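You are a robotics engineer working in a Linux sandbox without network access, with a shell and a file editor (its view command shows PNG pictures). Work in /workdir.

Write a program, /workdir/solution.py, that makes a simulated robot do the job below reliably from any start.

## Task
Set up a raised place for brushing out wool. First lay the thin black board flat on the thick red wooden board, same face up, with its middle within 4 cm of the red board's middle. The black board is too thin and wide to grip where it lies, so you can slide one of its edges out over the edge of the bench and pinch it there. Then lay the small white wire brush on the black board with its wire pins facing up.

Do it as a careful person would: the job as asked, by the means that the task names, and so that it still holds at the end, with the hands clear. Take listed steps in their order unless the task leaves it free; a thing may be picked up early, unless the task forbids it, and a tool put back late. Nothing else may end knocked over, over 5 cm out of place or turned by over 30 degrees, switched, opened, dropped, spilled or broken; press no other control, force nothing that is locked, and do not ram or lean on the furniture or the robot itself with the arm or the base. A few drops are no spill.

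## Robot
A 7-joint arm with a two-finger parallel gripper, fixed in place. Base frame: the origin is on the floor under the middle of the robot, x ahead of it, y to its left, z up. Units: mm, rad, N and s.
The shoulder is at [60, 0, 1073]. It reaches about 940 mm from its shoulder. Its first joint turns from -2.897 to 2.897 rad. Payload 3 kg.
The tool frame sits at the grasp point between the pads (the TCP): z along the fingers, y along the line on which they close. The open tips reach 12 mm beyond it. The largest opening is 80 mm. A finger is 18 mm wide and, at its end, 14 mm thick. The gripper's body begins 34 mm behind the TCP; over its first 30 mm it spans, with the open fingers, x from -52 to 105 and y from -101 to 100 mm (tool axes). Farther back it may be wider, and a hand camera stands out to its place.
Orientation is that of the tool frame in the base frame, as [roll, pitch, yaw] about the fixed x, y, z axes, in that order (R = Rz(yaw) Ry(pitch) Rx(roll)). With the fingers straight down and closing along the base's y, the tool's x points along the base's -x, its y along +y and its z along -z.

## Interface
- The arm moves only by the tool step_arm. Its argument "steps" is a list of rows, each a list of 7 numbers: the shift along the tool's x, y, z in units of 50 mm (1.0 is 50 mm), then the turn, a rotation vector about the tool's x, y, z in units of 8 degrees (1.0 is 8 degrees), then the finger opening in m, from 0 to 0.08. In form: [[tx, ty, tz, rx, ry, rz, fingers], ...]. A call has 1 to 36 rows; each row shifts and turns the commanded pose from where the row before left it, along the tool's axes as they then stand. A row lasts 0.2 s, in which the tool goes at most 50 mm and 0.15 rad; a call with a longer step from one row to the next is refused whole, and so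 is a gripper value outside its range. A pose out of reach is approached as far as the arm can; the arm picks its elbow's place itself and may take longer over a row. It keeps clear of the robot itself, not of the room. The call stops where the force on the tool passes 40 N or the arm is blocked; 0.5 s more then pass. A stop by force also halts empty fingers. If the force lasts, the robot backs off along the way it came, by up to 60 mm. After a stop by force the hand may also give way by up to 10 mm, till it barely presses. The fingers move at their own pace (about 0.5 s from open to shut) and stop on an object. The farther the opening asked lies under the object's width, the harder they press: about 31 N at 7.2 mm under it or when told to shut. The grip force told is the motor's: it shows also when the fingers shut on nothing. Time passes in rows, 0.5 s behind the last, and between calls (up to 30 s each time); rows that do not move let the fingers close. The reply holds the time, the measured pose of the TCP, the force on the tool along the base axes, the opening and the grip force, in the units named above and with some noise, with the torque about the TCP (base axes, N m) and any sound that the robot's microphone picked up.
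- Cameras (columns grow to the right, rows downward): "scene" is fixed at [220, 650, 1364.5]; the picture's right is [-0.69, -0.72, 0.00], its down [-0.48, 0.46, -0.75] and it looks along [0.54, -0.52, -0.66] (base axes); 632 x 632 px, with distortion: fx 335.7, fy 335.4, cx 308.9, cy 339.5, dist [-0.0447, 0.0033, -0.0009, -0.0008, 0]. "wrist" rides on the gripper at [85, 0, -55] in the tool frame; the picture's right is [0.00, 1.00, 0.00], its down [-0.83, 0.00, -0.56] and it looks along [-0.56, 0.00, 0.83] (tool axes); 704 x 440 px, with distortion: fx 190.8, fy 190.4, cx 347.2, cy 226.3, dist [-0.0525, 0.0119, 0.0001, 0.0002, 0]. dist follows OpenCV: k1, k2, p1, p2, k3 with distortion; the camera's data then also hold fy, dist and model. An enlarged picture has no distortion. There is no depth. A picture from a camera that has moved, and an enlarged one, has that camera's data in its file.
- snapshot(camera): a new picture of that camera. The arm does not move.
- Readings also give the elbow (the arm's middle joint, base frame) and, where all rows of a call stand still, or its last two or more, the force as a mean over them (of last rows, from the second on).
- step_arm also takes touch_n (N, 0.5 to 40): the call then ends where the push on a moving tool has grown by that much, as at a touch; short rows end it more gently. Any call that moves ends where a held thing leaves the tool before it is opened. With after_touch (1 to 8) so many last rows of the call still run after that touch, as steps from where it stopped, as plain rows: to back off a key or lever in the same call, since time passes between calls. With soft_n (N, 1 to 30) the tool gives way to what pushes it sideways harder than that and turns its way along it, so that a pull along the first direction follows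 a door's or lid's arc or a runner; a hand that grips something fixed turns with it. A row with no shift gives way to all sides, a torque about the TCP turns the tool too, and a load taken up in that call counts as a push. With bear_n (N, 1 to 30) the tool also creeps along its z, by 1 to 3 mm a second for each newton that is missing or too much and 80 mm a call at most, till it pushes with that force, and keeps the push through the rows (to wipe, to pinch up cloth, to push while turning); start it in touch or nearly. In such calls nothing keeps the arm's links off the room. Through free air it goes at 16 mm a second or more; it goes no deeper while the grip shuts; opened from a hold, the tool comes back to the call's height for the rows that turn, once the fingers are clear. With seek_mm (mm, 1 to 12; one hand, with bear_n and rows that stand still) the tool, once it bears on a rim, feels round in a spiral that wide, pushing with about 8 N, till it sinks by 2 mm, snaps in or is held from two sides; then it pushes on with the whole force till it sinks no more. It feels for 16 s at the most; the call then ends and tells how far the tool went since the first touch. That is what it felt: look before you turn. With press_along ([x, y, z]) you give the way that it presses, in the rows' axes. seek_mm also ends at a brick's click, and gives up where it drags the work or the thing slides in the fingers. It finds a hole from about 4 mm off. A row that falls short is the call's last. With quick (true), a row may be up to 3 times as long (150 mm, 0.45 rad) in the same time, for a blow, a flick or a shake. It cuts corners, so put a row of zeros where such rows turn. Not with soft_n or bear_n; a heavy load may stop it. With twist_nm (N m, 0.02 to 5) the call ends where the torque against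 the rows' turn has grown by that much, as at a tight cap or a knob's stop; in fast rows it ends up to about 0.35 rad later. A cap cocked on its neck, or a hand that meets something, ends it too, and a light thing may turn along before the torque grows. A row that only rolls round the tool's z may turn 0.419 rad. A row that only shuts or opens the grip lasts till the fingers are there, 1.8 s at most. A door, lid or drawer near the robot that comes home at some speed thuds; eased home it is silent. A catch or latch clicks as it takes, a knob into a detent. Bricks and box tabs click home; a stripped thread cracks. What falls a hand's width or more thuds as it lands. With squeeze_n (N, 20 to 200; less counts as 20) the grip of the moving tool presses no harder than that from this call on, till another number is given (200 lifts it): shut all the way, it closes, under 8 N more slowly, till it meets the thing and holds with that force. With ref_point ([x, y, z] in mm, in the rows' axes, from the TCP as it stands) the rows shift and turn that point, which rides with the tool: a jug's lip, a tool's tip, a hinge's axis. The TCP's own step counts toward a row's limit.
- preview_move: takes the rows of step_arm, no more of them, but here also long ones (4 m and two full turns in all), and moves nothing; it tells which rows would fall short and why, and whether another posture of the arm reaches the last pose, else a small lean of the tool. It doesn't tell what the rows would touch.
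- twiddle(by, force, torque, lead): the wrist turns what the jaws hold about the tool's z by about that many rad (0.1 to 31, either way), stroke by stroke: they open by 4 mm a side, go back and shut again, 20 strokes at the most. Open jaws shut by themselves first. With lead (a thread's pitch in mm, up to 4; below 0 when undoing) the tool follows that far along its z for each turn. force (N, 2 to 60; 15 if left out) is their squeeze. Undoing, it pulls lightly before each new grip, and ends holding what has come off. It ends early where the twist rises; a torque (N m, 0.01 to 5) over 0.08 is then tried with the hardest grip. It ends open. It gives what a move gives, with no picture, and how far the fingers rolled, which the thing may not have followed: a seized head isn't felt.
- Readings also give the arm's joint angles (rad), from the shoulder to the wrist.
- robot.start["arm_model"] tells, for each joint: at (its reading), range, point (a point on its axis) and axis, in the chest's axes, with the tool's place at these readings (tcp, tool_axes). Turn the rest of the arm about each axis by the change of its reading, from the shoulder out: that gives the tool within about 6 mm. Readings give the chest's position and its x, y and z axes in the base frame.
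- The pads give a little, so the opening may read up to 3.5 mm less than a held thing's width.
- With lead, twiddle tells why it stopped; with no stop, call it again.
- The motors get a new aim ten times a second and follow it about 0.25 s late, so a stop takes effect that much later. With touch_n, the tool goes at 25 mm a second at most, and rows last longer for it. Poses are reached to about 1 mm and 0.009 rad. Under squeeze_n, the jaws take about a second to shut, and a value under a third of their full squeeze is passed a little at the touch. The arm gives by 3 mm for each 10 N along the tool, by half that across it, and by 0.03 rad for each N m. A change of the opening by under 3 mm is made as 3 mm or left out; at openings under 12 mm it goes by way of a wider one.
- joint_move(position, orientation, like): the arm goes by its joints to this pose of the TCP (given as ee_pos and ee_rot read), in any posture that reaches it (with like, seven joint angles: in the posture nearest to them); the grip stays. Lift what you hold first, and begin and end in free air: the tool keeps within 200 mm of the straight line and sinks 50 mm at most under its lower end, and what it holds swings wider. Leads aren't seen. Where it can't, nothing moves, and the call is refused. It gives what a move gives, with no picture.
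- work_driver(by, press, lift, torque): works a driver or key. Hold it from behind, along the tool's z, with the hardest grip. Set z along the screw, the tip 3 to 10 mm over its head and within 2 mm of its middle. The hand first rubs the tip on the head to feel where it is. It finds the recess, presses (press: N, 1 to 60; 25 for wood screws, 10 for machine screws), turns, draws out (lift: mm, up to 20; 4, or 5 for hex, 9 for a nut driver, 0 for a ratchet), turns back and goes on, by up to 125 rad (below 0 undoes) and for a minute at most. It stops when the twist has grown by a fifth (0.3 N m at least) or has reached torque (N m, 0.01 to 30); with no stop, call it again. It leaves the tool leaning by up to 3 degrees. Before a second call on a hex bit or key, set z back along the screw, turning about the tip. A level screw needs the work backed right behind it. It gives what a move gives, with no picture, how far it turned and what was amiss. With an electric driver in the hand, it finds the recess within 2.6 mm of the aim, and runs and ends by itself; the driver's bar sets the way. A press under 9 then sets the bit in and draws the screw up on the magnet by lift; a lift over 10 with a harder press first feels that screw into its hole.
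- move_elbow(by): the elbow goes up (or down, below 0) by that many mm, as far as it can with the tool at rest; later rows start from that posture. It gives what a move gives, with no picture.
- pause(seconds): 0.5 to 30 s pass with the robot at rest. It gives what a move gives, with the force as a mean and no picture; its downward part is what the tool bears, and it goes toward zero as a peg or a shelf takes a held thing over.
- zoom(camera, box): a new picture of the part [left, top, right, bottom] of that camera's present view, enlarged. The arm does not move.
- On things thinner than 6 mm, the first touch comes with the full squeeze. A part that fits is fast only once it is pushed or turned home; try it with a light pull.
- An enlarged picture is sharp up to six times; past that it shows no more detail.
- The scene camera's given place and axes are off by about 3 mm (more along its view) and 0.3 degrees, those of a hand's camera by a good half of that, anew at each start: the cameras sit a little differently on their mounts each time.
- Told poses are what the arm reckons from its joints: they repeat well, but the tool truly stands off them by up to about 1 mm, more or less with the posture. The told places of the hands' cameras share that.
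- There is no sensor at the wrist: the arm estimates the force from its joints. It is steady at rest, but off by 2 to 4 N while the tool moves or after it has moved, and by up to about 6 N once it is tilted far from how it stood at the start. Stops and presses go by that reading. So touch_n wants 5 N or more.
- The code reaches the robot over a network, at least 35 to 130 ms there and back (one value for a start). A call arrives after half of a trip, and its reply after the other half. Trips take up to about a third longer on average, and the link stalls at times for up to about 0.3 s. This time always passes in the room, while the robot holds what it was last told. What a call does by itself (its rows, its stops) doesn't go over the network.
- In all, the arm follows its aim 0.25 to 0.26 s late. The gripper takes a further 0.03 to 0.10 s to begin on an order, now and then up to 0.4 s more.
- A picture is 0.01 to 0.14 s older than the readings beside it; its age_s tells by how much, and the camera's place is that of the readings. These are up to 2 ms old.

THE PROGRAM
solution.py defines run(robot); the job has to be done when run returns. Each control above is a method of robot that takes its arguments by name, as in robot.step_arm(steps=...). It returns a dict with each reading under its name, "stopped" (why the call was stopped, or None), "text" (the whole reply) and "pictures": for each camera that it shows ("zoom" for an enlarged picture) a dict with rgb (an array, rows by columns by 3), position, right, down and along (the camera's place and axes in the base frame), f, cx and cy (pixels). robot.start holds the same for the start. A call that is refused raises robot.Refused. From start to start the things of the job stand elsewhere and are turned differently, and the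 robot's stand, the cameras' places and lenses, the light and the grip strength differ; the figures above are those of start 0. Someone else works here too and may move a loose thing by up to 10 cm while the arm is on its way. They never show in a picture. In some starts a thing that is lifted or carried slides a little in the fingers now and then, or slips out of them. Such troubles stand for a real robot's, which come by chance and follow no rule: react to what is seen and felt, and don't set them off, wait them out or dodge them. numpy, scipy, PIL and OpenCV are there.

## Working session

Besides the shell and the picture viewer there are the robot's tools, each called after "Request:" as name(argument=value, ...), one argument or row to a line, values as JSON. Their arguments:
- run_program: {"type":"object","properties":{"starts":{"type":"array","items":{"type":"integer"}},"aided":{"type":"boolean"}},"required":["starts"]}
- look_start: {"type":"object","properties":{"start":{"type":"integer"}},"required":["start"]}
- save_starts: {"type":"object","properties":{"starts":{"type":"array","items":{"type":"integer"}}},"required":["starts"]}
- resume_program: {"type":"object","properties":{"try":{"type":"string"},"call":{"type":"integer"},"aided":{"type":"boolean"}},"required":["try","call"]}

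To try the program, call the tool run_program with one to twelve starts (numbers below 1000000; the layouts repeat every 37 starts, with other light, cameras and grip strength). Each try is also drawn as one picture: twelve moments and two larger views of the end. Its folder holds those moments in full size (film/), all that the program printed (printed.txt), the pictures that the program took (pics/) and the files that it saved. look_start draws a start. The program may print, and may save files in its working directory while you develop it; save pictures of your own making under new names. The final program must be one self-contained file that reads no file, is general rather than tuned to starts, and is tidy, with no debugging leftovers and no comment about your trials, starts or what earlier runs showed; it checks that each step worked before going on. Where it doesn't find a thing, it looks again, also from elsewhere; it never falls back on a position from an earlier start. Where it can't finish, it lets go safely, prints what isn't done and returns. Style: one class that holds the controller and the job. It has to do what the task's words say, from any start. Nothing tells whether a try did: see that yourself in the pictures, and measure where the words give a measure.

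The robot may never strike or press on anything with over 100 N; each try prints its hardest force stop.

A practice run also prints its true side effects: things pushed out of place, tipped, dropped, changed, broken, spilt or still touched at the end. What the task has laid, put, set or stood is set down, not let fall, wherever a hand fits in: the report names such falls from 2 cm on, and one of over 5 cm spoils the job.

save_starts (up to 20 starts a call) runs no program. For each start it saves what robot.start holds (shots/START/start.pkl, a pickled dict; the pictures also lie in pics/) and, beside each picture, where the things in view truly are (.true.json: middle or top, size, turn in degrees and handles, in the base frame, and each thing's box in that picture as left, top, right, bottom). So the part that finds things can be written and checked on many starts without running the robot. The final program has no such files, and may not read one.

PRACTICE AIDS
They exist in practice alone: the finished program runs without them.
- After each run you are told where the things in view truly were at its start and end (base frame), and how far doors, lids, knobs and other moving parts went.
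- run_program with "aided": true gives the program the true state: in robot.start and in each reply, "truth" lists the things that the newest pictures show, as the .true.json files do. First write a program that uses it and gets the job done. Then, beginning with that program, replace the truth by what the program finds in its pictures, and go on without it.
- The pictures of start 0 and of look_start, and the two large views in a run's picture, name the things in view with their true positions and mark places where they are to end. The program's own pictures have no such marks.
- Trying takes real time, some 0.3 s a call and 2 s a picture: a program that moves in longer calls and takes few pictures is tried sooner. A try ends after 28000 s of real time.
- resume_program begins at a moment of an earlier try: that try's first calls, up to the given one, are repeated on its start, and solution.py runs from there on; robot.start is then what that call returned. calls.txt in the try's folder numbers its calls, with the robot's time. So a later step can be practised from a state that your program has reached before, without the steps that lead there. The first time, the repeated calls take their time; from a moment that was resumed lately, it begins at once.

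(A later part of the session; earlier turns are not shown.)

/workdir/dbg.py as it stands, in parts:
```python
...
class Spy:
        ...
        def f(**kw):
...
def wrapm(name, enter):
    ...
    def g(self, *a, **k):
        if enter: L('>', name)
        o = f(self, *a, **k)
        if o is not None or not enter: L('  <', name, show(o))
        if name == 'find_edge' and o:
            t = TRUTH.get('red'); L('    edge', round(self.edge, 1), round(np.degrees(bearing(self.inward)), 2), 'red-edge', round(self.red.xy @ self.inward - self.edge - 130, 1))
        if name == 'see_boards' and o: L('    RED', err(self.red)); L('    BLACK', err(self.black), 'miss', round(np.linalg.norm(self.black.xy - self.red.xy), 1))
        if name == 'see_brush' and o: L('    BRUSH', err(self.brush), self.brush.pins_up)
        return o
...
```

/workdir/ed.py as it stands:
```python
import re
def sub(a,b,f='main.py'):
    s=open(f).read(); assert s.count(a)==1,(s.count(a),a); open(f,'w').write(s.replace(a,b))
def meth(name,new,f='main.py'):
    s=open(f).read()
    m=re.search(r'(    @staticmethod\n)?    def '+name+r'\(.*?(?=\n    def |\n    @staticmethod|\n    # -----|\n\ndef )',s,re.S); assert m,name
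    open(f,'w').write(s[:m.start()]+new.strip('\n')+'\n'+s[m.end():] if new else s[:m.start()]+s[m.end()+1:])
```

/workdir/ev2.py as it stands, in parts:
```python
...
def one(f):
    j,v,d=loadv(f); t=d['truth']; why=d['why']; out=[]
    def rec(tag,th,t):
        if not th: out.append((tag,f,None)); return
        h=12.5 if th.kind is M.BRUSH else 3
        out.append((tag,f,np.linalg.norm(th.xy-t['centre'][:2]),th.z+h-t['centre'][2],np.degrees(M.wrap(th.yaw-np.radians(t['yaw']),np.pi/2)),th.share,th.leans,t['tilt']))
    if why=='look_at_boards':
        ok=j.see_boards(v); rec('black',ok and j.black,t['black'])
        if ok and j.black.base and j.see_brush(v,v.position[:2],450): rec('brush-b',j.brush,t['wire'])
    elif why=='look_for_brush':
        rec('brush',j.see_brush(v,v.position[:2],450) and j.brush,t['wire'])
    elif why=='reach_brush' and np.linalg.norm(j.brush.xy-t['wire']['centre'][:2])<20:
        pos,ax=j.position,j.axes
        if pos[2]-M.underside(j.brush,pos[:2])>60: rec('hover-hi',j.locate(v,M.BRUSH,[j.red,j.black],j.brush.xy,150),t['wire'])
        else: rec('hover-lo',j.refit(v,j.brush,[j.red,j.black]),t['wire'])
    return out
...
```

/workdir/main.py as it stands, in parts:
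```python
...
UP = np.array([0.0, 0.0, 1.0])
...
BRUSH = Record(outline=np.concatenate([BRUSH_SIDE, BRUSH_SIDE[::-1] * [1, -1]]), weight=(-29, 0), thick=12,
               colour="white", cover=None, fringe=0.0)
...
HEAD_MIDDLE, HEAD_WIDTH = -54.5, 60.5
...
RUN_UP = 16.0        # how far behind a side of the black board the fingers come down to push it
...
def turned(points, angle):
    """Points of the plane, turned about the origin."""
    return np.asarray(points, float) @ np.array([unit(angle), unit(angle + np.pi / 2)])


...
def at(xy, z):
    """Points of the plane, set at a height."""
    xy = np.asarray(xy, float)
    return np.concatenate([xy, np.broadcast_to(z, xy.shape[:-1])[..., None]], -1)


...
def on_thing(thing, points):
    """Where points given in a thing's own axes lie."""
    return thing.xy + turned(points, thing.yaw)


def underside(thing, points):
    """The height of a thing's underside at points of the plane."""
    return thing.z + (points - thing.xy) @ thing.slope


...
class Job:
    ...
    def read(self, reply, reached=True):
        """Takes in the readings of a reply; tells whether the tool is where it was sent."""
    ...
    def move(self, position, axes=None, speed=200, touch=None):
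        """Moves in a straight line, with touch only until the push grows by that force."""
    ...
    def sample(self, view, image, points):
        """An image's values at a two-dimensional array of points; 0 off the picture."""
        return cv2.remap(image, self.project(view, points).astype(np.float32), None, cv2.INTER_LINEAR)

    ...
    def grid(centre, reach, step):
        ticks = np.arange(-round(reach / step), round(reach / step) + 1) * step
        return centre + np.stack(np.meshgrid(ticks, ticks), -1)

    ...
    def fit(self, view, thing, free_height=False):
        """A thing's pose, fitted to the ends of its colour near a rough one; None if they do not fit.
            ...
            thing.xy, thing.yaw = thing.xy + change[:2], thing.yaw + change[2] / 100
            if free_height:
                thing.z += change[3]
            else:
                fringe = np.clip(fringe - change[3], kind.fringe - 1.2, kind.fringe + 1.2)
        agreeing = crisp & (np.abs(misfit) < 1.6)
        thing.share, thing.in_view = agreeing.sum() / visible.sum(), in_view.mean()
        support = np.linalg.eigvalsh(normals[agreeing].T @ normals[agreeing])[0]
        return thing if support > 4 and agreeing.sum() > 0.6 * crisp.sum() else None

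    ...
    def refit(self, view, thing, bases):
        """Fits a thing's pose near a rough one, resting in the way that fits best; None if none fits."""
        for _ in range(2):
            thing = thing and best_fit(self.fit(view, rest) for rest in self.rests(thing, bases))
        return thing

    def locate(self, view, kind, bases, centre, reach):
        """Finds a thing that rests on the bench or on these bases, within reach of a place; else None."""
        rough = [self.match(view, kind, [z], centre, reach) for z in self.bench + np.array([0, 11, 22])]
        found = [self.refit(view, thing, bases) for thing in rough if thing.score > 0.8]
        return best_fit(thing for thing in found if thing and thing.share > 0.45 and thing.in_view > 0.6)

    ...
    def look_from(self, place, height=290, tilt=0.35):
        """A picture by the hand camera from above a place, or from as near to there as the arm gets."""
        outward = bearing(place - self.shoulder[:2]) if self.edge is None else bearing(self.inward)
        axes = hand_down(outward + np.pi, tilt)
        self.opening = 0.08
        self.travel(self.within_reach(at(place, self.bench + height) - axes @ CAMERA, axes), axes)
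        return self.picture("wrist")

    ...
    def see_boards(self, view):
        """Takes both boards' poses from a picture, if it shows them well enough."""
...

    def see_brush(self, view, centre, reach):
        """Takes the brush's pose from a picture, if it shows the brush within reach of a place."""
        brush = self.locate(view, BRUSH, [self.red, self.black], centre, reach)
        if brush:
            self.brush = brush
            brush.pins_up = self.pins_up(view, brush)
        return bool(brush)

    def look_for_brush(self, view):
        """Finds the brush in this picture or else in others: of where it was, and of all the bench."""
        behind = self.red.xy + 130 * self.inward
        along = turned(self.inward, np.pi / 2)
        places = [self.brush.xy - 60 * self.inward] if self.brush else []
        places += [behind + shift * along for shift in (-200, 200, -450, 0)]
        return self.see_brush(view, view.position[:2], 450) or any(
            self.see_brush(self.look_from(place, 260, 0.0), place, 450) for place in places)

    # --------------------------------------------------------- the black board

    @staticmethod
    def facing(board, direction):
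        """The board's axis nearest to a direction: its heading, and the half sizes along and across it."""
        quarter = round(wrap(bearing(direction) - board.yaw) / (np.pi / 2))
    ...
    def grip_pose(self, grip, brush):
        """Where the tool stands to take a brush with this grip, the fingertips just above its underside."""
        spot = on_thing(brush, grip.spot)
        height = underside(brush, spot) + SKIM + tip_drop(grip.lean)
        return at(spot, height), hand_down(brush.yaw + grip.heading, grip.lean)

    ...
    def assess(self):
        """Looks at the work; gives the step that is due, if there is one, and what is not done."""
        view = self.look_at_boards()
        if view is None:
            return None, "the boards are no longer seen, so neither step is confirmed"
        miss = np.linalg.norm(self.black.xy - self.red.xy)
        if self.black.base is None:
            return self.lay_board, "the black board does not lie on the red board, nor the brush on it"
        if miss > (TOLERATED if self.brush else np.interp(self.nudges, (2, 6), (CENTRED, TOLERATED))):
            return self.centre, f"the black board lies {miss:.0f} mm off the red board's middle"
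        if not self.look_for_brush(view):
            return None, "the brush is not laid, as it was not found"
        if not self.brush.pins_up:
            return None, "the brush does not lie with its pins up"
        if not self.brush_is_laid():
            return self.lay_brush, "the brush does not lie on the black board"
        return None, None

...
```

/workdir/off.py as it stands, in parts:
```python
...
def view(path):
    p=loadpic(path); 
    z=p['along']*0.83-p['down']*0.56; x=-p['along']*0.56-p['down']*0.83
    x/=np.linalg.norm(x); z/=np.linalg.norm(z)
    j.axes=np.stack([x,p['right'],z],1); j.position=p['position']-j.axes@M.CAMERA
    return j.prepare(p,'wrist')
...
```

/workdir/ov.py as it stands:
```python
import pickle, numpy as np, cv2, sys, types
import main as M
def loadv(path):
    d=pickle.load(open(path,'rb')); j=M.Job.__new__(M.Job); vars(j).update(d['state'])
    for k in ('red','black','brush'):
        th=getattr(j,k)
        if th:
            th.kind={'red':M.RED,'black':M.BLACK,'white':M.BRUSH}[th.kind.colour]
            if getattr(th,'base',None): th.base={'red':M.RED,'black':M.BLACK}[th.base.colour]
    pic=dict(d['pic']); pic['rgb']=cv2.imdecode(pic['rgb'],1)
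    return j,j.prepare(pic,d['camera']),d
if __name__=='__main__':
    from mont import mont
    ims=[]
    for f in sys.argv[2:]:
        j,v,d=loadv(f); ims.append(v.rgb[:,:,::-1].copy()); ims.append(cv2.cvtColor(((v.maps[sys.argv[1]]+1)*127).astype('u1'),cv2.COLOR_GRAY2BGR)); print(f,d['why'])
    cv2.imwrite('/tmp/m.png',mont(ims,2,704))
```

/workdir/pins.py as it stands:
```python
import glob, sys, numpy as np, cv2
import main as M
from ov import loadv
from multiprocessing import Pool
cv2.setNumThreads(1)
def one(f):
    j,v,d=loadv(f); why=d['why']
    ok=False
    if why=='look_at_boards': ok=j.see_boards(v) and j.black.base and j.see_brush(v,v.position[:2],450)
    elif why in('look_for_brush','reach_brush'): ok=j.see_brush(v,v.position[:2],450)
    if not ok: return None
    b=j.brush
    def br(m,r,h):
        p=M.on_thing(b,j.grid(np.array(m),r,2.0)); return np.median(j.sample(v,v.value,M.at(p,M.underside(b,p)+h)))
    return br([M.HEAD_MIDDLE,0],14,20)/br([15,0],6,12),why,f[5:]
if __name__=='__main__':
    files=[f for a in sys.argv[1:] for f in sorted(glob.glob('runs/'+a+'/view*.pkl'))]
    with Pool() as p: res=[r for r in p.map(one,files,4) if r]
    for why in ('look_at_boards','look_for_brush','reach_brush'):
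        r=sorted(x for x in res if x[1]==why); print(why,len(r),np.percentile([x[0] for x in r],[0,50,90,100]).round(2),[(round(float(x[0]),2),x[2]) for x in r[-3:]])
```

Request:
run_program(
  starts=[1000,1001,1002,1003,1004,1005,1006,1007,1008,1009,1010,1011],
)

```text
start 1000: the program ran to its end; ended at 99 s after 54 calls; force stops 0; side effects: none; picture: runs/026_start1000/film.png
truly, at the start (base frame, mm): black sorting board middle [559.0, 135.0, 803.0], turned -45.0 degrees; red wooden board middle [353.0, 382.0, 809.0], turned 45.0 degrees; wire slicker brush middle [668.0, 364.0, 812.0], turned 45.0 degrees; card drawer middle [665.0, 156.0, 695.0], slid to 0.0 (shut 0.0, open 300.0)
truly, at the end (base frame, mm): black sorting board middle [352.0, 382.0, 821.0], turned -45.0 degrees; red wooden board middle [353.0, 382.0, 809.0], turned 45.0 degrees; wire slicker brush middle [352.0, 382.0, 837.0], turned 45.0 degrees; cross-tip screwdriver middle [409.0, 565.0, 813.0], turned -41.0 degrees; thin gap gauge middle [447.0, 617.0, 807.0], turned -48.0 degrees; tool drawer middle [311.0, 510.0, 695.0], slid to 0.0 (shut 0.0, open 300.0); hand brush middle [491.0, 746.0, 839.0], turned -39.0 degrees; wool scale tare button middle [246.0, 741.0, 819.0], slid to -0.0 (shut 0.0, open 2.0)
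truly, parts that move: card drawer slides from 0 (shut) to 300 (open) mm: 0 at the start, 0 to 0 on the way, 0 at the end; tool drawer slides from 0 (shut) to 300 (open) mm: 0 at the start, 0 to 0 on the way, 0 at the end; wool scale tare button slides from 0 (shut) to 2 (open) mm: -0 at the start, -0 to -0 on the way, -0 at the end; small drum turns from 0 (shut) to 360 (open) degrees: 0 at the start, 0 to 0 on the way, 0 at the end; wing drawer slides from 0 (shut) to 300 (open) mm: 0 at the start, 0 to 0 on the way, 0 at the end; pulley side bearing block slides from -2 (shut) to 4 (open) mm: 0.1 at the start, 0.1 to 0.1 on the way, 0.1 at the end; pulley side front block screw turns from 0 (shut) to 360 (open) degrees: -0 at the start, -0 to -0 on the way, -0 at the end
Done.

start 1001: the program ran to its end; ended at 93 s after 54 calls; force stops 0; side effects: none; picture: runs/026_start1001/film.png
truly, at the start (base frame, mm): black sorting board middle [594.0, 99.0, 803.0], turned -45.0 degrees; red wooden board middle [389.0, 346.0, 809.0], turned 45.0 degrees; wire slicker brush middle [704.0, 329.0, 812.0], turned 45.0 degrees
truly, at the end (base frame, mm): black sorting board middle [390.0, 347.0, 821.0], turned -45.0 degrees; red wooden board middle [389.0, 346.0, 809.0], turned 45.0 degrees; wire slicker brush middle [391.0, 347.0, 837.0], turned 44.0 degrees; cross-tip screwdriver middle [445.0, 529.0, 813.0], turned -41.0 degrees; thin gap gauge middle [483.0, 582.0, 807.0], turned -48.0 degrees; hand brush middle [527.0, 710.0, 839.0], turned -39.0 degrees; wool scale tare button middle [282.0, 705.0, 819.0], slid to -0.0 (shut 0.0, open 2.0)
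truly, parts that move: tool drawer slides from 0 (shut) to 300 (open) mm: 0 at the start, 0 to 0 on the way, 0 at the end; wool scale tare button slides from 0 (shut) to 2 (open) mm: -0 at the start, -0 to -0 on the way, -0 at the end; small drum turns from 0 (shut) to 360 (open) degrees: 0 at the start, 0 to 0 on the way, 0 at the end; pulley side front block screw turns from 0 (shut) to 360 (open) degrees: -0 at the start, -0 to -0 on the way, -0 at the end; card drawer slides from 0 (shut) to 300 (open) mm: 0 at the start, 0 to 0 on the way, 0 at the end; pulley side bearing block slides from -2 (shut) to 4 (open) mm: 0.1 at the start, 0.1 to 0.1 on the way, 0.1 at the end; pulley side rear block screw turns from 0 (shut) to 360 (open) degrees: -0 at the start, -0 to -0 on the way, -0 at the end; pulley side rear cap screw turns from 0 (shut) to 360 (open) degrees: -0 at the start, -0 to -0 on the way, -0 at the end
Done.

start 1002: the program ran to its end; ended at 103 s after 54 calls; force stops 0; side effects: none; picture: runs/026_start1002/film.png
truly, at the start (base frame, mm): black sorting board middle [665.0, 170.0, 803.0], turned -45.0 degrees; red wooden board middle [459.0, 417.0, 809.0], turned 45.0 degrees; wire slicker brush middle [774.0, 400.0, 812.0], turned 45.0 degrees
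truly, at the end (base frame, mm): black sorting board middle [459.0, 418.0, 821.0], turned -46.0 degrees; red wooden board middle [459.0, 417.0, 809.0], turned 45.0 degrees; wire slicker brush middle [457.0, 420.0, 837.0], turned 44.0 degrees; cross-tip screwdriver middle [515.0, 600.0, 813.0], turned -41.0 degrees; thin gap gauge middle [553.0, 653.0, 807.0], turned -48.0 degrees; hand brush middle [597.0, 781.0, 839.0], turned -39.0 degrees; wool scale tare button middle [352.0, 776.0, 819.0], slid to -0.0 (shut 0.0, open 2.0)
truly, parts that move: tool drawer slides from 0 (shut) to 300 (open) mm: 0 at the start, 0 to 0 on the way, 0 at the end; wool scale tare button slides from 0 (shut) to 2 (open) mm: -0 at the start, -0 to -0 on the way, -0 at the end; small drum turns from 0 (shut) to 360 (open) degrees: 0 at the start, 0 to 0 on the way, 0 at the end; pulley side front block screw turns from 0 (shut) to 360 (open) degrees: -0 at the start, -0 to -0 on the way, -0 at the end; card drawer slides from 0 (shut) to 300 (open) mm: 0 at the start, 0 to 0 on the way, 0 at the end; pulley side rear cap screw turns from 0 (shut) to 360 (open) degrees: -0 at the start, -0 to -0 on the way, -0 at the end; pulley side bearing block slides from -2 (shut) to 4 (open) mm: 0.1 at the start, 0.1 to 0.1 on the way, 0.1 at the end
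Done.

start 1003: the program ran to its end; ended at 129 s after 76 calls; force stops 0; side effects: none; picture: runs/026_start1003/film.png
truly, at the start (base frame, mm): black sorting board middle [665.0, 240.0, 803.0], turned -45.0 degrees; red wooden board middle [460.0, 488.0, 809.0], turned 45.0 degrees; wire slicker brush middle [774.0, 470.0, 812.0], turned 45.0 degrees
truly, at the end (base frame, mm): black sorting board middle [456.0, 487.0, 821.0], turned -45.0 degrees; red wooden board middle [460.0, 488.0, 809.0], turned 45.0 degrees; wire slicker brush middle [456.0, 486.0, 837.0], turned 45.0 degrees; cross-tip screwdriver middle [515.0, 671.0, 813.0], turned -41.0 degrees; thin gap gauge middle [554.0, 723.0, 807.0], turned -48.0 degrees; hand brush middle [598.0, 852.0, 839.0], turned -39.0 degrees; wool scale tare button middle [353.0, 847.0, 819.0], slid to -0.0 (shut 0.0, open 2.0)
truly, parts that move: tool drawer slides from 0 (shut) to 300 (open) mm: 0 at the start, 0 to 0 on the way, 0 at the end; wool scale tare button slides from 0 (shut) to 2 (open) mm: -0 at the start, -0 to -0 on the way, -0 at the end; small drum turns from 0 (shut) to 360 (open) degrees: 0 at the start, 0 to 0 on the way, 0 at the end; card drawer slides from 0 (shut) to 300 (open) mm: 0 at the start, 0 to 0 on the way, 0 at the end; pulley side front cap screw turns from 0 (shut) to 360 (open) degrees: -0 at the start, -0 to -0 on the way, -0 at the end; pulley side rear cap screw turns from 0 (shut) to 360 (open) degrees: -0 at the start, -0 to -0 on the way, -0 at the end; pulley side bearing block slides from -2 (shut) to 4 (open) mm: 0.1 at the start, 0.1 to 0.1 on the way, 0.1 at the end
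Done.

start 1004: the program ran to its end; ended at 106 s after 63 calls; force stops 0; side effects: none; picture: runs/026_start1004/film.png
truly, at the start (base frame, mm): black sorting board middle [629.0, 64.0, 803.0], turned -45.0 degrees; red wooden board middle [424.0, 311.0, 809.0], turned 45.0 degrees; wire slicker brush middle [739.0, 294.0, 812.0], turned 45.0 degrees; cross-tip screwdriver middle [480.0, 494.0, 813.0], turned -41.0 degrees; wool scale tare button middle [317.0, 670.0, 819.0], slid to -0.0 (shut 0.0, open 2.0); thin gap gauge middle [518.0, 547.0, 807.0], turned -48.0 degrees
truly, at the end (base frame, mm): black sorting board middle [423.0, 311.0, 821.0], turned -45.0 degrees; red wooden board middle [424.0, 311.0, 809.0], turned 45.0 degrees; wire slicker brush middle [423.0, 310.0, 837.0], turned 45.0 degrees; cross-tip screwdriver middle [480.0, 494.0, 813.0], turned -41.0 degrees; thin gap gauge middle [518.0, 547.0, 807.0], turned -48.0 degrees; hand brush middle [562.0, 675.0, 839.0], turned -39.0 degrees; wool scale tare button middle [317.0, 670.0, 819.0], slid to -0.0 (shut 0.0, open 2.0)
truly, parts that move: wool scale tare button slides from 0 (shut) to 2 (open) mm: -0 at the start, -0 to -0 on the way, -0 at the end; small drum turns from 0 (shut) to 360 (open) degrees: 0 at the start, 0 to 0 on the way, 0 at the end; tool drawer slides from 0 (shut) to 300 (open) mm: 0 at the start, 0 to 0 on the way, 0 at the end; card drawer slides from 0 (shut) to 300 (open) mm: 0 at the start, 0 to 0 on the way, 0 at the end; pulley side rear cap screw turns from 0 (shut) to 360 (open) degrees: -0 at the start, -0 to -0 on the way, -0 at the end; pulley side front block screw turns from 0 (shut) to 360 (open) degrees: -0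 at the start, -0 to -0 on the way, -0 at the end; pulley side bearing block slides from -2 (shut) to 4 (open) mm: 0.1 at the start, 0.1 to 0.1 on the way, 0.1 at the end; large drum turns from 0 (shut) to 360 (open) degrees: 0 at the start, 0 to 0 on the way, 0 at the end
Done.

start 1005: the program ran to its end; ended at 114 s after 64 calls; force stops 0; side effects: none; picture: runs/026_start1005/film.png
truly, at the start (base frame, mm): black sorting board middle [488.0, 135.0, 803.0], turned -45.0 degrees; red wooden board middle [283.0, 382.0, 809.0], turned 45.0 degrees; wire slicker brush middle [597.0, 364.0, 812.0], turned 45.0 degrees
truly, at the end (base frame, mm): black sorting board middle [284.0, 379.0, 821.0], turned -45.0 degrees; red wooden board middle [283.0, 382.0, 809.0], turned 45.0 degrees; wire slicker brush middle [284.0, 377.0, 837.0], turned 45.0 degrees; cross-tip screwdriver middle [338.0, 565.0, 813.0], turned -41.0 degrees; thin gap gauge middle [377.0, 617.0, 807.0], turned -48.0 degrees; hand brush middle [421.0, 746.0, 839.0], turned -39.0 degrees; wool scale tare button middle [176.0, 741.0, 819.0], slid to -0.0 (shut 0.0, open 2.0)
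truly, parts that move: tool drawer slides from 0 (shut) to 300 (open) mm: 0 at the start, 0 to 0 on the way, 0 at the end; wool scale tare button slides from 0 (shut) to 2 (open) mm: -0 at the start, -0 to -0 on the way, -0 at the end; pulley side rear cap screw turns from 0 (shut) to 360 (open) degrees: -0 at the start, -0 to -0 on the way, -0 at the end; small drum turns from 0 (shut) to 360 (open) degrees: 0 at the start, 0 to 0 on the way, 0 at the end; pulley side front block screw turns from 0 (shut) to 360 (open) degrees: -0 at the start, -0 to -0 on the way, -0 at the end; card drawer slides from 0 (shut) to 300 (open) mm: 0 at the start, 0 to 0 on the way, 0 at the end; pulley side bearing block slides from -2 (shut) to 4 (open) mm: 0.1 at the start, 0.1 to 0.1 on the way, 0.1 at the end; pulley side rear block screw turns from 0 (shut) to 360 (open) degrees: -0 at the start, -0 to -0 on the way, -0 at the end
Done.

start 1006: the program ran to its end; ended at 108 s after 63 calls; force stops 0; side effects: none; picture: runs/026_start1006/film.png
truly, at the start (base frame, mm): black sorting board middle [559.0, 205.0, 803.0], turned -45.0 degrees; red wooden board middle [354.0, 453.0, 809.0], turned 45.0 degrees; wire slicker brush middle [668.0, 435.0, 812.0], turned 45.0 degrees; card drawer middle [665.0, 227.0, 695.0], slid to 0.0 (shut 0.0, open 300.0)
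truly, at the end (base frame, mm): black sorting board middle [354.0, 451.0, 821.0], turned -45.0 degrees; red wooden board middle [354.0, 453.0, 809.0], turned 45.0 degrees; wire slicker brush middle [352.0, 451.0, 837.0], turned 45.0 degrees; cross-tip screwdriver middle [409.0, 635.0, 813.0], turned -41.0 degrees; thin gap gauge middle [447.0, 688.0, 807.0], turned -48.0 degrees; hand brush middle [492.0, 817.0, 839.0], turned -39.0 degrees; wool scale tare button middle [247.0, 811.0, 819.0], slid to -0.0 (shut 0.0, open 2.0)
truly, parts that move: card drawer slides from 0 (shut) to 300 (open) mm: 0 at the start, 0 to 0 on the way, 0 at the end; wool scale tare button slides from 0 (shut) to 2 (open) mm: -0 at the start, -0 to -0 on the way, -0 at the end; pulley side front cap screw turns from 0 (shut) to 360 (open) degrees: -0 at the start, -0 to -0 on the way, -0 at the end; pulley side rear cap screw turns from 0 (shut) to 360 (open) degrees: -0 at the start, -0 to -0 on the way, -0 at the end; small drum turns from 0 (shut) to 360 (open) degrees: 0 at the start, 0 to 0 on the way, 0 at the end; pulley side front block screw turns from 0 (shut) to 360 (open) degrees: -0 at the start, -0 to -0 on the way, -0 at the end; tool drawer slides from 0 (shut) to 300 (open) mm: 0 at the start, 0 to 0 on the way, 0 at the end; pulley side bearing block slides from -2 (shut) to 4 (open) mm: 0.1 at the start, 0.1 to 0.1 on the way, 0.1 at the end
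Done.

start 1007: the program ran to its end; ended at 95 s after 54 calls; force stops 0; side effects: none; picture: runs/026_start1007/film.png
truly, at the start (base frame, mm): black sorting board middle [629.0, 134.0, 803.0], turned -45.0 degrees; red wooden board middle [424.0, 382.0, 809.0], turned 45.0 degrees; wire slicker brush middle [739.0, 364.0, 812.0], turned 45.0 degrees; cross-tip screwdriver middle [480.0, 565.0, 813.0], turned -41.0 degrees; tool drawer middle [382.0, 509.0, 695.0], slid to 0.0 (shut 0.0, open 300.0); thin gap gauge middle [518.0, 617.0, 807.0], turned -48.0 degrees; wool scale tare button middle [317.0, 740.0, 819.0], slid to -0.0 (shut 0.0, open 2.0)
truly, at the end (base frame, mm): black sorting board middle [425.0, 383.0, 821.0], turned -45.0 degrees; red wooden board middle [424.0, 382.0, 809.0], turned 45.0 degrees; wire slicker brush middle [424.0, 385.0, 837.0], turned 46.0 degrees; cross-tip screwdriver middle [480.0, 565.0, 813.0], turned -41.0 degrees; thin gap gauge middle [518.0, 617.0, 807.0], turned -48.0 degrees; tool drawer middle [382.0, 509.0, 695.0], slid to 0.0 (shut 0.0, open 300.0); hand brush middle [562.0, 746.0, 839.0], turned -39.0 degrees; wool scale tare button middle [317.0, 740.0, 819.0], slid to -0.0 (shut 0.0, open 2.0)
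truly, parts that move: tool drawer slides from 0 (shut) to 300 (open) mm: 0 at the start, 0 to 0 on the way, 0 at the end; wool scale tare button slides from 0 (shut) to 2 (open) mm: -0 at the start, -0 to -0 on the way, -0 at the end; card drawer slides from 0 (shut) to 300 (open) mm: 0 at the start, 0 to 0 on the way, 0 at the end; small drum turns from 0 (shut) to 360 (open) degrees: 0 at the start, 0 to 0 on the way, 0 at the end; wing drawer slides from 0 (shut) to 300 (open) mm: 0 at the start, 0 to 0 on the way, 0 at the end; pulley side bearing block slides from -2 (shut) to 4 (open) mm: 0.1 at the start, 0.1 to 0.1 on the way, 0.1 at the end; pulley side front block screw turns from 0 (shut) to 360 (open) degrees: -0 at the start, -0 to -0 on the way, -0 at the end
Done.

start 1008: the program ran to its end; ended at 108 s after 62 calls; force stops 0; side effects: none; picture: runs/026_start1008/film.png
truly, at the start (base frame, mm): black sorting board middle [665.0, 99.0, 803.0], turned -45.0 degrees; red wooden board middle [460.0, 346.0, 809.0], turned 45.0 degrees; wire slicker brush middle [774.0, 329.0, 812.0], turned 45.0 degrees; cross-tip screwdriver middle [515.0, 529.0, 813.0], turned -41.0 degrees; tool drawer middle [418.0, 474.0, 695.0], slid to 0.0 (shut 0.0, open 300.0); thin gap gauge middle [554.0, 582.0, 807.0], turned -48.0 degrees; wool scale tare button middle [353.0, 705.0, 819.0], slid to -0.0 (shut 0.0, open 2.0); hand brush middle [598.0, 710.0, 839.0], turned -39.0 degrees
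truly, at the end (base frame, mm): black sorting board middle [461.0, 349.0, 821.0], turned -45.0 degrees; red wooden board middle [460.0, 346.0, 809.0], turned 45.0 degrees; wire slicker brush middle [461.0, 351.0, 837.0], turned 45.0 degrees; cross-tip screwdriver middle [515.0, 529.0, 813.0], turned -41.0 degrees; thin gap gauge middle [554.0, 582.0, 807.0], turned -48.0 degrees; tool drawer middle [418.0, 474.0, 695.0], slid to 0.0 (shut 0.0, open 300.0); hand brush middle [598.0, 710.0, 839.0], turned -39.0 degrees; wool scale tare button middle [353.0, 705.0, 819.0], slid to -0.0 (shut 0.0, open 2.0)
truly, parts that move: tool drawer slides from 0 (shut) to 300 (open) mm: 0 at the start, 0 to 0 on the way, 0 at the end; wool scale tare button slides from 0 (shut) to 2 (open) mm: -0 at the start, -0 to -0 on the way, -0 at the end; card drawer slides from 0 (shut) to 300 (open) mm: 0 at the start, 0 to 0 on the way, 0 at the end; small drum turns from 0 (shut) to 360 (open) degrees: 0 at the start, 0 to 0 on the way, 0 at the end; wing drawer slides from 0 (shut) to 300 (open) mm: 0 at the start, 0 to 0 on the way, 0 at the end; pulley side bearing block slides from -2 (shut) to 4 (open) mm: 0.1 at the start, 0.1 to 0.1 on the way, 0.1 at the end; pulley side front block screw turns from 0 (shut) to 360 (open) degrees: -0 at the start, -0 to -0 on the way, -0 at the end
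Done.

start 1009: the program ran to its end; ended at 96 s after 54 calls; force stops 0; side effects: none; picture: runs/026_start1009/film.png
truly, at the start (base frame, mm): black sorting board middle [594.0, 99.0, 803.0], turned -45.0 degrees; red wooden board middle [389.0, 346.0, 809.0], turned 45.0 degrees; wire slicker brush middle [704.0, 329.0, 812.0], turned 45.0 degrees; card drawer middle [700.0, 121.0, 695.0], slid to 0.0 (shut 0.0, open 300.0)
truly, at the end (base frame, mm): black sorting board middle [391.0, 349.0, 821.0], turned -45.0 degrees; red wooden board middle [389.0, 346.0, 809.0], turned 45.0 degrees; wire slicker brush middle [390.0, 353.0, 837.0], turned 46.0 degrees; cross-tip screwdriver middle [445.0, 529.0, 813.0], turned -41.0 degrees; thin gap gauge middle [483.0, 582.0, 807.0], turned -48.0 degrees; hand brush middle [527.0, 710.0, 839.0], turned -39.0 degrees; wool scale tare button middle [282.0, 705.0, 819.0], slid to -0.0 (shut 0.0, open 2.0)
truly, parts that move: card drawer slides from 0 (shut) to 300 (open) mm: 0 at the start, 0 to 0 on the way, 0 at the end; tool drawer slides from 0 (shut) to 300 (open) mm: 0 at the start, 0 to 0 on the way, 0 at the end; wool scale tare button slides from 0 (shut) to 2 (open) mm: -0 at the start, -0 to -0 on the way, -0 at the end; small drum turns from 0 (shut) to 360 (open) degrees: 0 at the start, 0 to 0 on the way, 0 at the end; pulley side front block screw turns from 0 (shut) to 360 (open) degrees: -0 at the start, -0 to -0 on the way, -0 at the end; pulley side bearing block slides from -2 (shut) to 4 (open) mm: 0.1 at the start, 0.1 to 0.1 on the way, 0.1 at the end; pulley side rear block screw turns from 0 (shut) to 360 (open) degrees: -0 at the start, -0 to -0 on the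 way, -0 at the end
Done.

start 1010: the program ran to its end; ended at 116 s after 68 calls; force stops 0; side effects: none; picture: runs/026_start1010/film.png
truly, at the start (base frame, mm): black sorting board middle [488.0, 134.0, 803.0], turned -45.0 degrees; red wooden board middle [283.0, 382.0, 809.0], turned 45.0 degrees; wire slicker brush middle [598.0, 364.0, 812.0], turned 45.0 degrees; cross-tip screwdriver middle [338.0, 565.0, 813.0], turned -41.0 degrees; tool drawer middle [241.0, 509.0, 695.0], slid to 0.0 (shut 0.0, open 300.0); wool scale tare button middle [176.0, 740.0, 819.0], slid to -0.0 (shut 0.0, open 2.0); thin gap gauge middle [377.0, 617.0, 807.0], turned -48.0 degrees
truly, at the end (base frame, mm): black sorting board middle [284.0, 381.0, 821.0], turned -45.0 degrees; red wooden board middle [283.0, 382.0, 809.0], turned 45.0 degrees; wire slicker brush middle [283.0, 380.0, 837.0], turned 45.0 degrees; cross-tip screwdriver middle [338.0, 565.0, 813.0], turned -41.0 degrees; thin gap gauge middle [377.0, 617.0, 807.0], turned -48.0 degrees; tool drawer middle [241.0, 509.0, 695.0], slid to 0.0 (shut 0.0, open 300.0); hand brush middle [421.0, 746.0, 839.0], turned -39.0 degrees; wool scale tare button middle [176.0, 740.0, 819.0], slid to -0.0 (shut 0.0, open 2.0)
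truly, parts that move: tool drawer slides from 0 (shut) to 300 (open) mm: 0 at the start, 0 to 0 on the way, 0 at the end; wool scale tare button slides from 0 (shut) to 2 (open) mm: -0 at the start, -0 to -0 on the way, -0 at the end; card drawer slides from 0 (shut) to 300 (open) mm: 0 at the start, 0 to 0 on the way, 0 at the end; small drum turns from 0 (shut) to 360 (open) degrees: 0 at the start, 0 to 0 on the way, 0 at the end; wing drawer slides from 0 (shut) to 300 (open) mm: 0 at the start, 0 to 0 on the way, 0 at the end; pulley side front block screw turns from 0 (shut) to 360 (open) degrees: -0 at the start, -0 to -0 on the way, -0 at the end; pulley side bearing block slides from -2 (shut) to 4 (open) mm: 0.1 at the start, 0.1 to 0.1 on the way, 0.1 at the end
Done.

start 1011: the program ran to its end; ended at 102 s after 57 calls; force stops 0; side effects: wire slicker brush was let fall 3 cm into its place; picture: runs/026_start1011/film.png
truly, at the start (base frame, mm): black sorting board middle [665.0, 170.0, 803.0], turned -45.0 degrees; red wooden board middle [459.0, 417.0, 809.0], turned 45.0 degrees; wire slicker brush middle [774.0, 400.0, 812.0], turned 45.0 degrees
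truly, at the end (base frame, mm): black sorting board middle [459.0, 417.0, 821.0], turned -45.0 degrees; red wooden board middle [459.0, 417.0, 809.0], turned 45.0 degrees; wire slicker brush middle [654.0, 455.0, 812.0], turned 40.0 degrees; cross-tip screwdriver middle [515.0, 600.0, 813.0], turned -41.0 degrees; thin gap gauge middle [553.0, 653.0, 807.0], turned -48.0 degrees; tool drawer middle [417.0, 545.0, 695.0], slid to 0.0 (shut 0.0, open 300.0); hand brush middle [597.0, 781.0, 839.0], turned -39.0 degrees; wool scale tare button middle [352.0, 776.0, 819.0], slid to -0.0 (shut 0.0, open 2.0)
truly, parts that move: tool drawer slides from 0 (shut) to 300 (open) mm: 0 at the start, 0 to 0 on the way, 0 at the end; wool scale tare button slides from 0 (shut) to 2 (open) mm: -0 at the start, -0 to -0 on the way, -0 at the end; card drawer slides from 0 (shut) to 300 (open) mm: 0 at the start, 0 to 0 on the way, 0 at the end; small drum turns from 0 (shut) to 360 (open) degrees: 0 at the start, 0 to 0 on the way, 0 at the end; wing drawer slides from 0 (shut) to 300 (open) mm: 0 at the start, 0 to 0 on the way, 0 at the end; pulley side rear cap screw turns from 0 (shut) to 360 (open) degrees: -0 at the start, -0 to -0 on the way, -0 at the end; pulley side front block screw turns from 0 (shut) to 360 (open) degrees: -0 at the start, -0 to -0 on the way, -0 at the end; pulley side bearing block slides from -2 (shut) to 4 (open) mm: 0.1 at the start, 0.1 to 0.1 on the way, 0.1 at the end
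Not done: the brush does not lie with its pins up.
```

```bash
cd /workdir && ls runs/026_start1011/pics | tr '\n' ' '; tail -n 14 runs/026_start1011/calls.txt | cut -c1-200
```

```text
000_scene.json 000_scene.png 000_wrist.json 000_wrist.png 002_wrist.json 002_wrist.png 005_wrist.json 005_wrist.png 007_wrist.json 007_wrist.png 017_wrist.json 017_wrist.png 036_wrist.json 036_wrist.png 038_wrist.json 038_wrist.png 047_wrist.json 047_wrist.png 049_wrist.json 049_wrist.png 053_wrist.json 053_wrist.png 055_wrist.json 055_wrist.png 057_wrist.json 057_wrist.png 060_wrist.json 060_wrist.png 072_wrist.json 072_wrist.png 44 80.1 s snapshot
45 82.1 s step_arm
46 82.2 s snapshot
47 84.4 s step_arm
48 84.5 s snapshot
49 88.6 s step_arm
50 90.0 s step_arm
51 91.4 s step_arm
52 93.4 s step_arm
53 95.0 s step_arm
54 96.3 s step_arm
55 97.3 s step_arm
56 102.2 s joint_move
57 102.3 s snapshot
```

View /workdir/runs/026_start1011/film.png

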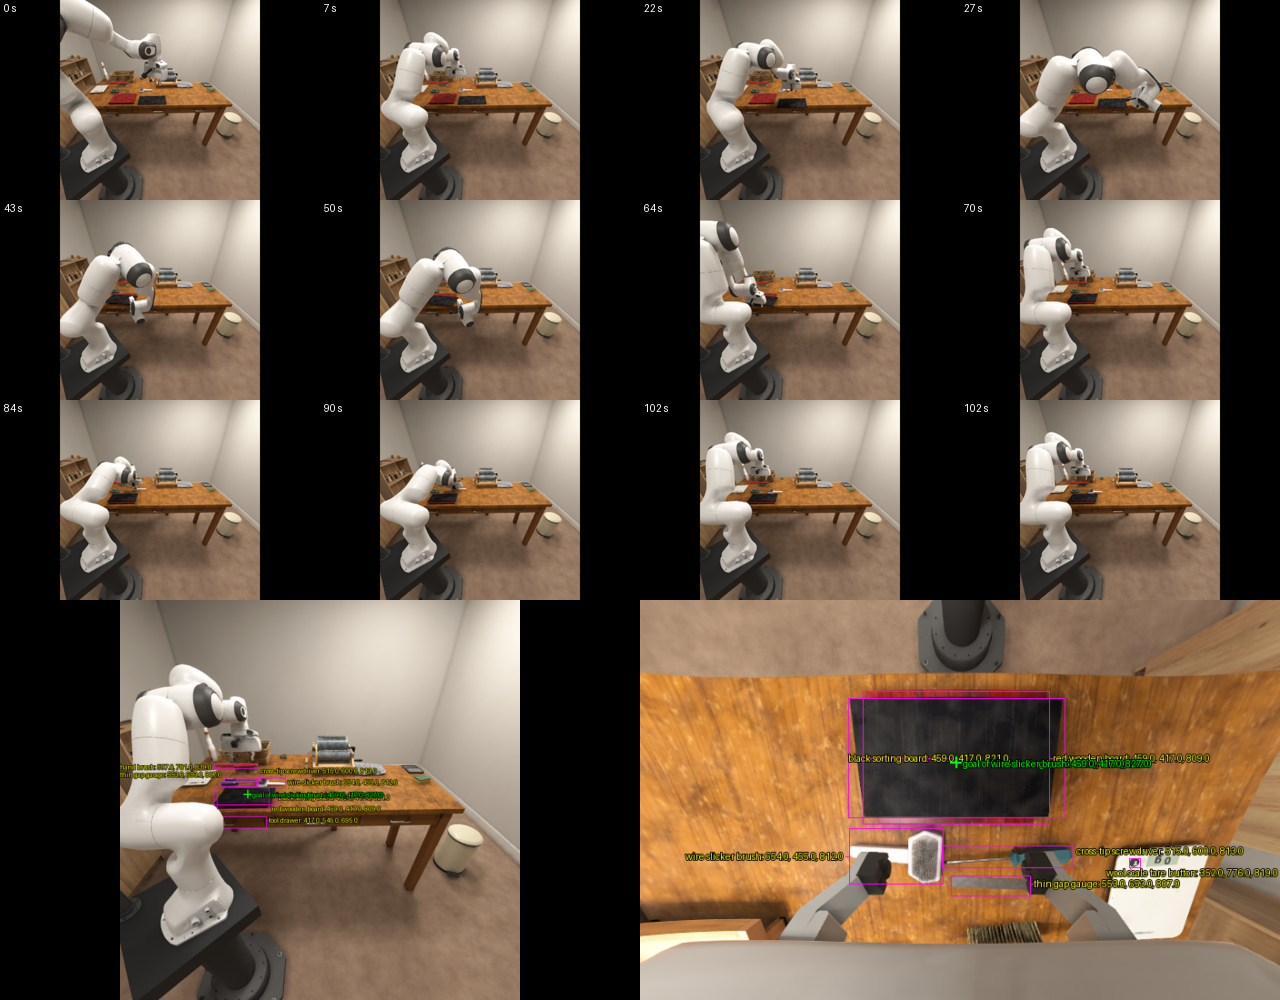

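```bash
cd /workdir && cp main.py main_v8.py && python3 - <<'E'
from ed import sub, meth
meth('pins_up','''
    def pins_up(self, view):
        """Whether the brush's head shows its field of pins, darker than the handle, and not its white back."""
        def brightness(spots, height):
            places = on_thing(self.brush, spots)
            return self.sample(view, view.value * view.seen, at(places, underside(self.brush, places) + height))

        head = brightness(self.grid(np.array([HEAD_MIDDLE, 0]), 14, 2.0), 20)
        handle = brightness(np.linspace([[-15, 0]], [[75, 0]], 30), BRUSH.thick)
        return 0 < np.median(head) < 0.8 * np.percentile(handle, 75)
''')
meth('see_brush','''
    def see_brush(self, view, centre, reach):
        """Takes the brush's pose from a picture, if it shows the brush within reach of a place."""
        brush = self.locate(view, BRUSH, [self.red, self.black], centre, reach)
        self.brush = brush or self.brush
        return bool(brush)
''')
meth('look_for_brush','''
    def look_for_brush(self, view):
        """Finds the brush, pins up, in this picture or else in others: of where it was, and of all the bench."""
        def shown(view):
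            return self.see_brush(view, view.position[:2], 450) and self.pins_up(view)

        if shown(view):
            return True
        behind = self.red.xy + 130 * self.inward
        along = turned(self.inward, np.pi / 2)
        places = [self.brush.xy - 60 * self.inward] if self.brush else []
        places += [behind + shift * along for shift in (-200, 200, -450, 0)]
        return any(shown(self.look_from(place, 260, 0.0)) for place in places)
''')
sub('''            return None, "the brush is not laid, as it was not found"
        if not self.brush.pins_up:
            return None, "the brush does not lie with its pins up"
''','''            return None, "the brush is not laid, as it was not found lying with its pins up"
''')
sub(", self.brush.pins_up)",")",'dbg.py')
s=open('pins.py').read()
a=s.index("    def br("); b=s.index("if __name__")
s=s[:a]+'''    def br(sp,h):
        p=M.on_thing(b,sp); return j.sample(v,v.value*v.seen,M.at(p,M.underside(b,p)+h))
    return np.median(br(j.grid(np.array([M.HEAD_MIDDLE,0]),14,2.0),20))/max(1,np.percentile(br(np.linspace([[-15, 0]], [[75, 0]], 30),12),75)),why,f[5:],j.pins_up(v)
'''+s[b:]+"    print([r for r in res if not r[3]])\n"
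open('pins.py','w').write(s)
E
grep -n "see_brush" main.py; time python3 pins.py '01[0-7]_*' '02[2-5]_*'
```

```text
651:    def see_brush(self, view, centre, reach):
660:            return self.see_brush(view, view.position[:2], 450) and self.pins_up(view)
864:            if not self.see_brush(self.picture("wrist"), expected.xy, 150):
look_at_boards 116 [0.   0.36 0.53 0.6 ] [(0.57, '023_start9/view56.pkl'), (0.57, '023_start9/view17.pkl'), (0.6, '023_start9/view21.pkl')]
look_for_brush 79 [0.31 0.43 0.49 0.63] [(0.56, '022_start0/view09.pkl'), (0.6, '010_start0/view09.pkl'), (0.63, '012_start59/view09.pkl')]
reach_brush 225 [0.   0.28 0.51 0.63] [(0.6, '015_start9/view14.pkl'), (0.61, '012_start59/view12.pkl'), (0.63, '010_start0/view16.pkl')]
[(np.float32(0.0), 'look_at_boards', '010_start0/view12.pkl', np.False_), (np.float32(0.0), 'reach_brush', '012_start63/view11.pkl', np.False_), (np.float32(0.0), 'look_at_boards', '023_start2/view10.pkl', np.False_), (np.float32(0.0), 'look_at_boards', '023_start2/view12.pkl', np.False_), (np.float32(0.0), 'look_at_boards', '023_start9/view08.pkl', np.False_), (np.float32(0.0), 'look_at_boards', '023_start9/view10.pkl', np.False_), (np.float32(0.0), 'look_at_boards', '024_start9/view08.pkl', np.False_), (np.float32(0.0), 'look_at_boards', '024_start9/view10.pkl', np.False_)]
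real	2m6.697s
user	4m2.500s
sys	0m7.468s
```

```bash
cd /workdir && cat > marg.py <<'E'
import glob, sys, numpy as np, cv2, types
src=open('main.py').read().replace("        return thing if support > 4","        thing.support, thing.crispshare, thing.n = support, agreeing.sum() / crisp.sum(), crisp.sum()\n        return thing if support > 4")
import main as M
exec(src,M.__dict__)
from ov import loadv
from multiprocessing import Pool
cv2.setNumThreads(1)
def one(f):
    j,v,d=loadv(f); t=d['truth']; why=d['why']
    def rec(tag,th): return [(tag,f[5:],*( (th.share,th.in_view,th.support,th.crispshare,th.n) if th else (0,0,0,0,0)))]
    if why=='shove': return rec('shove-'+('up' if j.black.base else 'bench'),j.fit(v,j.black))
    if why=='look_at_boards':
        ok=j.see_boards(v); return rec('black',ok and j.black)+rec('red',ok and j.red)
    if why=='reach_brush' and np.linalg.norm(j.brush.xy-t['wire']['centre'][:2])<20:
        if j.position[2]-M.underside(j.brush,j.position[:2])>60: return rec('hover-hi',j.locate(v,M.BRUSH,[j.red,j.black],j.brush.xy,150))
        return rec('hover-lo',j.refit(v,j.brush,[j.red,j.black]))
    return []
if __name__=='__main__':
    files=[f for a in sys.argv[1:] for f in sorted(glob.glob('runs/'+a+'/view*.pkl'))]
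    with Pool() as p: res=sum(p.map(one,files,4),[])
    for tag in sorted({r[0] for r in res}):
        r=[x for x in res if x[0]==tag]; print(tag,len(r),'none:',[x[1] for x in r if x[2]==0])
        r=[x for x in r if x[2]]
        for i,n in enumerate('share inview support crispshare n'.split()):
            s=sorted(r,key=lambda x:x[2+i]); print('   ',n,[round(float(x[2+i]),2) for x in s[:4]],'med',round(float(s[len(s)//2][2+i]),2),s[0][1])
E
time python3 marg.py '01[0-6]_*' '02[25]_*'
```

```text
black 418 none: []
    share [0.66, 0.67, 0.68, 0.7] med 0.97 022_start70/view06.pkl
    inview [0.97, 0.99, 1.0, 1.0] med 1.0 012_start60/view08.pkl
    support [61.0, 70.0, 82.0, 83.0] med 173.0 016_start1/view07.pkl
    crispshare [0.86, 0.89, 0.89, 0.9] med 1.0 012_start54/view06.pkl
    n [323.0, 341.0, 344.0, 345.0] med 465.0 016_start1/view07.pkl
hover-hi 93 none: []
    share [0.72, 0.78, 0.79, 0.83] med 0.98 012_start63/view13.pkl
    inview [0.77, 1.0, 1.0, 1.0] med 1.0 012_start63/view13.pkl
    support [31.42, 59.39, 59.53, 59.56] med 83.95 012_start63/view13.pkl
    crispshare [0.97, 0.97, 0.99, 0.99] med 1.0 012_start55/view12.pkl
    n [138.0, 193.0, 197.0, 213.0] med 243.0 012_start63/view13.pkl
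hover-lo 85 none: []
    share [0.6, 0.63, 0.66, 0.66] med 0.83 025_start3/view18.pkl
    inview [0.53, 1.0, 1.0, 1.0] med 1.0 012_start63/view14.pkl
    support [8.21, 37.9, 38.85, 41.33] med 68.55 012_start63/view14.pkl
    crispshare [0.92, 0.94, 0.96, 0.97] med 1.0 015_start9/view15.pkl
    n [106.0, 150.0, 157.0, 164.0] med 206.0 012_start63/view14.pkl
red 418 none: []
    share [0.74, 0.77, 0.83, 0.85] med 1.0 025_start6/view18.pkl
    inview [0.91, 0.91, 0.92, 0.92] med 1.0 025_start6/view07.pkl
    support [13.0, 13.0, 14.0, 14.0] med 67.0 013_start67/view10.pkl
    crispshare [0.84, 0.97, 0.97, 0.97] med 1.0 025_start6/view18.pkl
    n [153.0, 153.0, 154.0, 154.0] med 275.0 015_start9/view07.pkl
shove-bench 64 none: []
    share [0.79, 0.79, 0.8, 0.86] med 0.98 015_start9/view04.pkl
    inview [0.52, 0.52, 0.52, 0.52] med 0.54 022_start72/view04.pkl
    support [48.0, 51.0, 51.0, 88.0] med 101.0 022_start72/view04.pkl
    crispshare [0.98, 0.98, 0.98, 0.98] med 1.0 013_start73/view04.pkl
    n [195.0, 198.0, 198.0, 223.0] med 250.0 022_start72/view04.pkl
shove-up 101 none: []
    share [0.52, 0.53, 0.55, 0.57] med 0.83 016_start1/view08.pkl
    inview [0.29, 0.32, 0.4, 0.4] med 0.69 022_start70/view07.pkl
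    support [32.0, 35.0, 36.0, 37.0] med 64.0 022_start70/view07.pkl
    crispshare [0.71, 0.78, 0.84, 0.85] med 0.98 015_start22/view08.pkl
    n [108.0, 150.0, 182.0, 183.0] med 241.0 022_start70/view07.pkl
real	0m49.529s
user	1m30.262s
sys	0m7.296s
```

```bash
cd /workdir && python3 - <<'E'
from ed import sub, meth
sub("from itertools import product","from collections import Counter\nfrom itertools import product")
sub('''        self.nudges = 0
''','''        self.doubted = False
        self.nudges = 0
        self.grip_tries = Counter()
''')
sub('''        If that side lies on the bench, the tips first feel for the bench. The hand leans as far as
        the arm needs it to.
''','''        If that side lies on the bench, the tips first feel for the bench. The hand leans as far as
        the arm needs it to. If a close look casts doubt on the board's place, it is first measured anew.
''')
sub('''        if not seen or np.linalg.norm(seen.xy - self.black.xy) > RUN_UP or not self.move(start + 22 * UP, speed=100):
            return
''','''        self.doubted = not self.doubted and (not seen or np.linalg.norm(seen.xy - self.black.xy) > RUN_UP)
        if self.doubted or not self.move(start + 22 * UP, speed=100):
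            return
''')
sub('''        The handle near the head is best. Farther off, the hand leans and takes a wing of the head.
''','''        The handle near the head is best. Farther off, the hand leans and takes a wing of the head.
        A grip that has been tried twice gives way to others.
''')
sub('''                                    opening=80, merit=-15 - 25 * lean))
        best = None
''','''                                    opening=80, merit=-15 - 25 * lean))
        for number, grip in enumerate(grips):
            grip.number = number
            grip.merit -= 20 * (self.grip_tries[number] // 2)
        best = None
''')
sub('''            self.opening = grip.opening / 1000
            position, axes = self.grip_pose(grip, expected)
''','''            self.grip_tries[grip.number] += 1
            self.opening = grip.opening / 1000
            position, axes = self.grip_pose(grip, expected)
''')
E
awk 'length>120{print FILENAME": "FNR}' main.py; cp main.py solution.py
```

```text
(no output)
```

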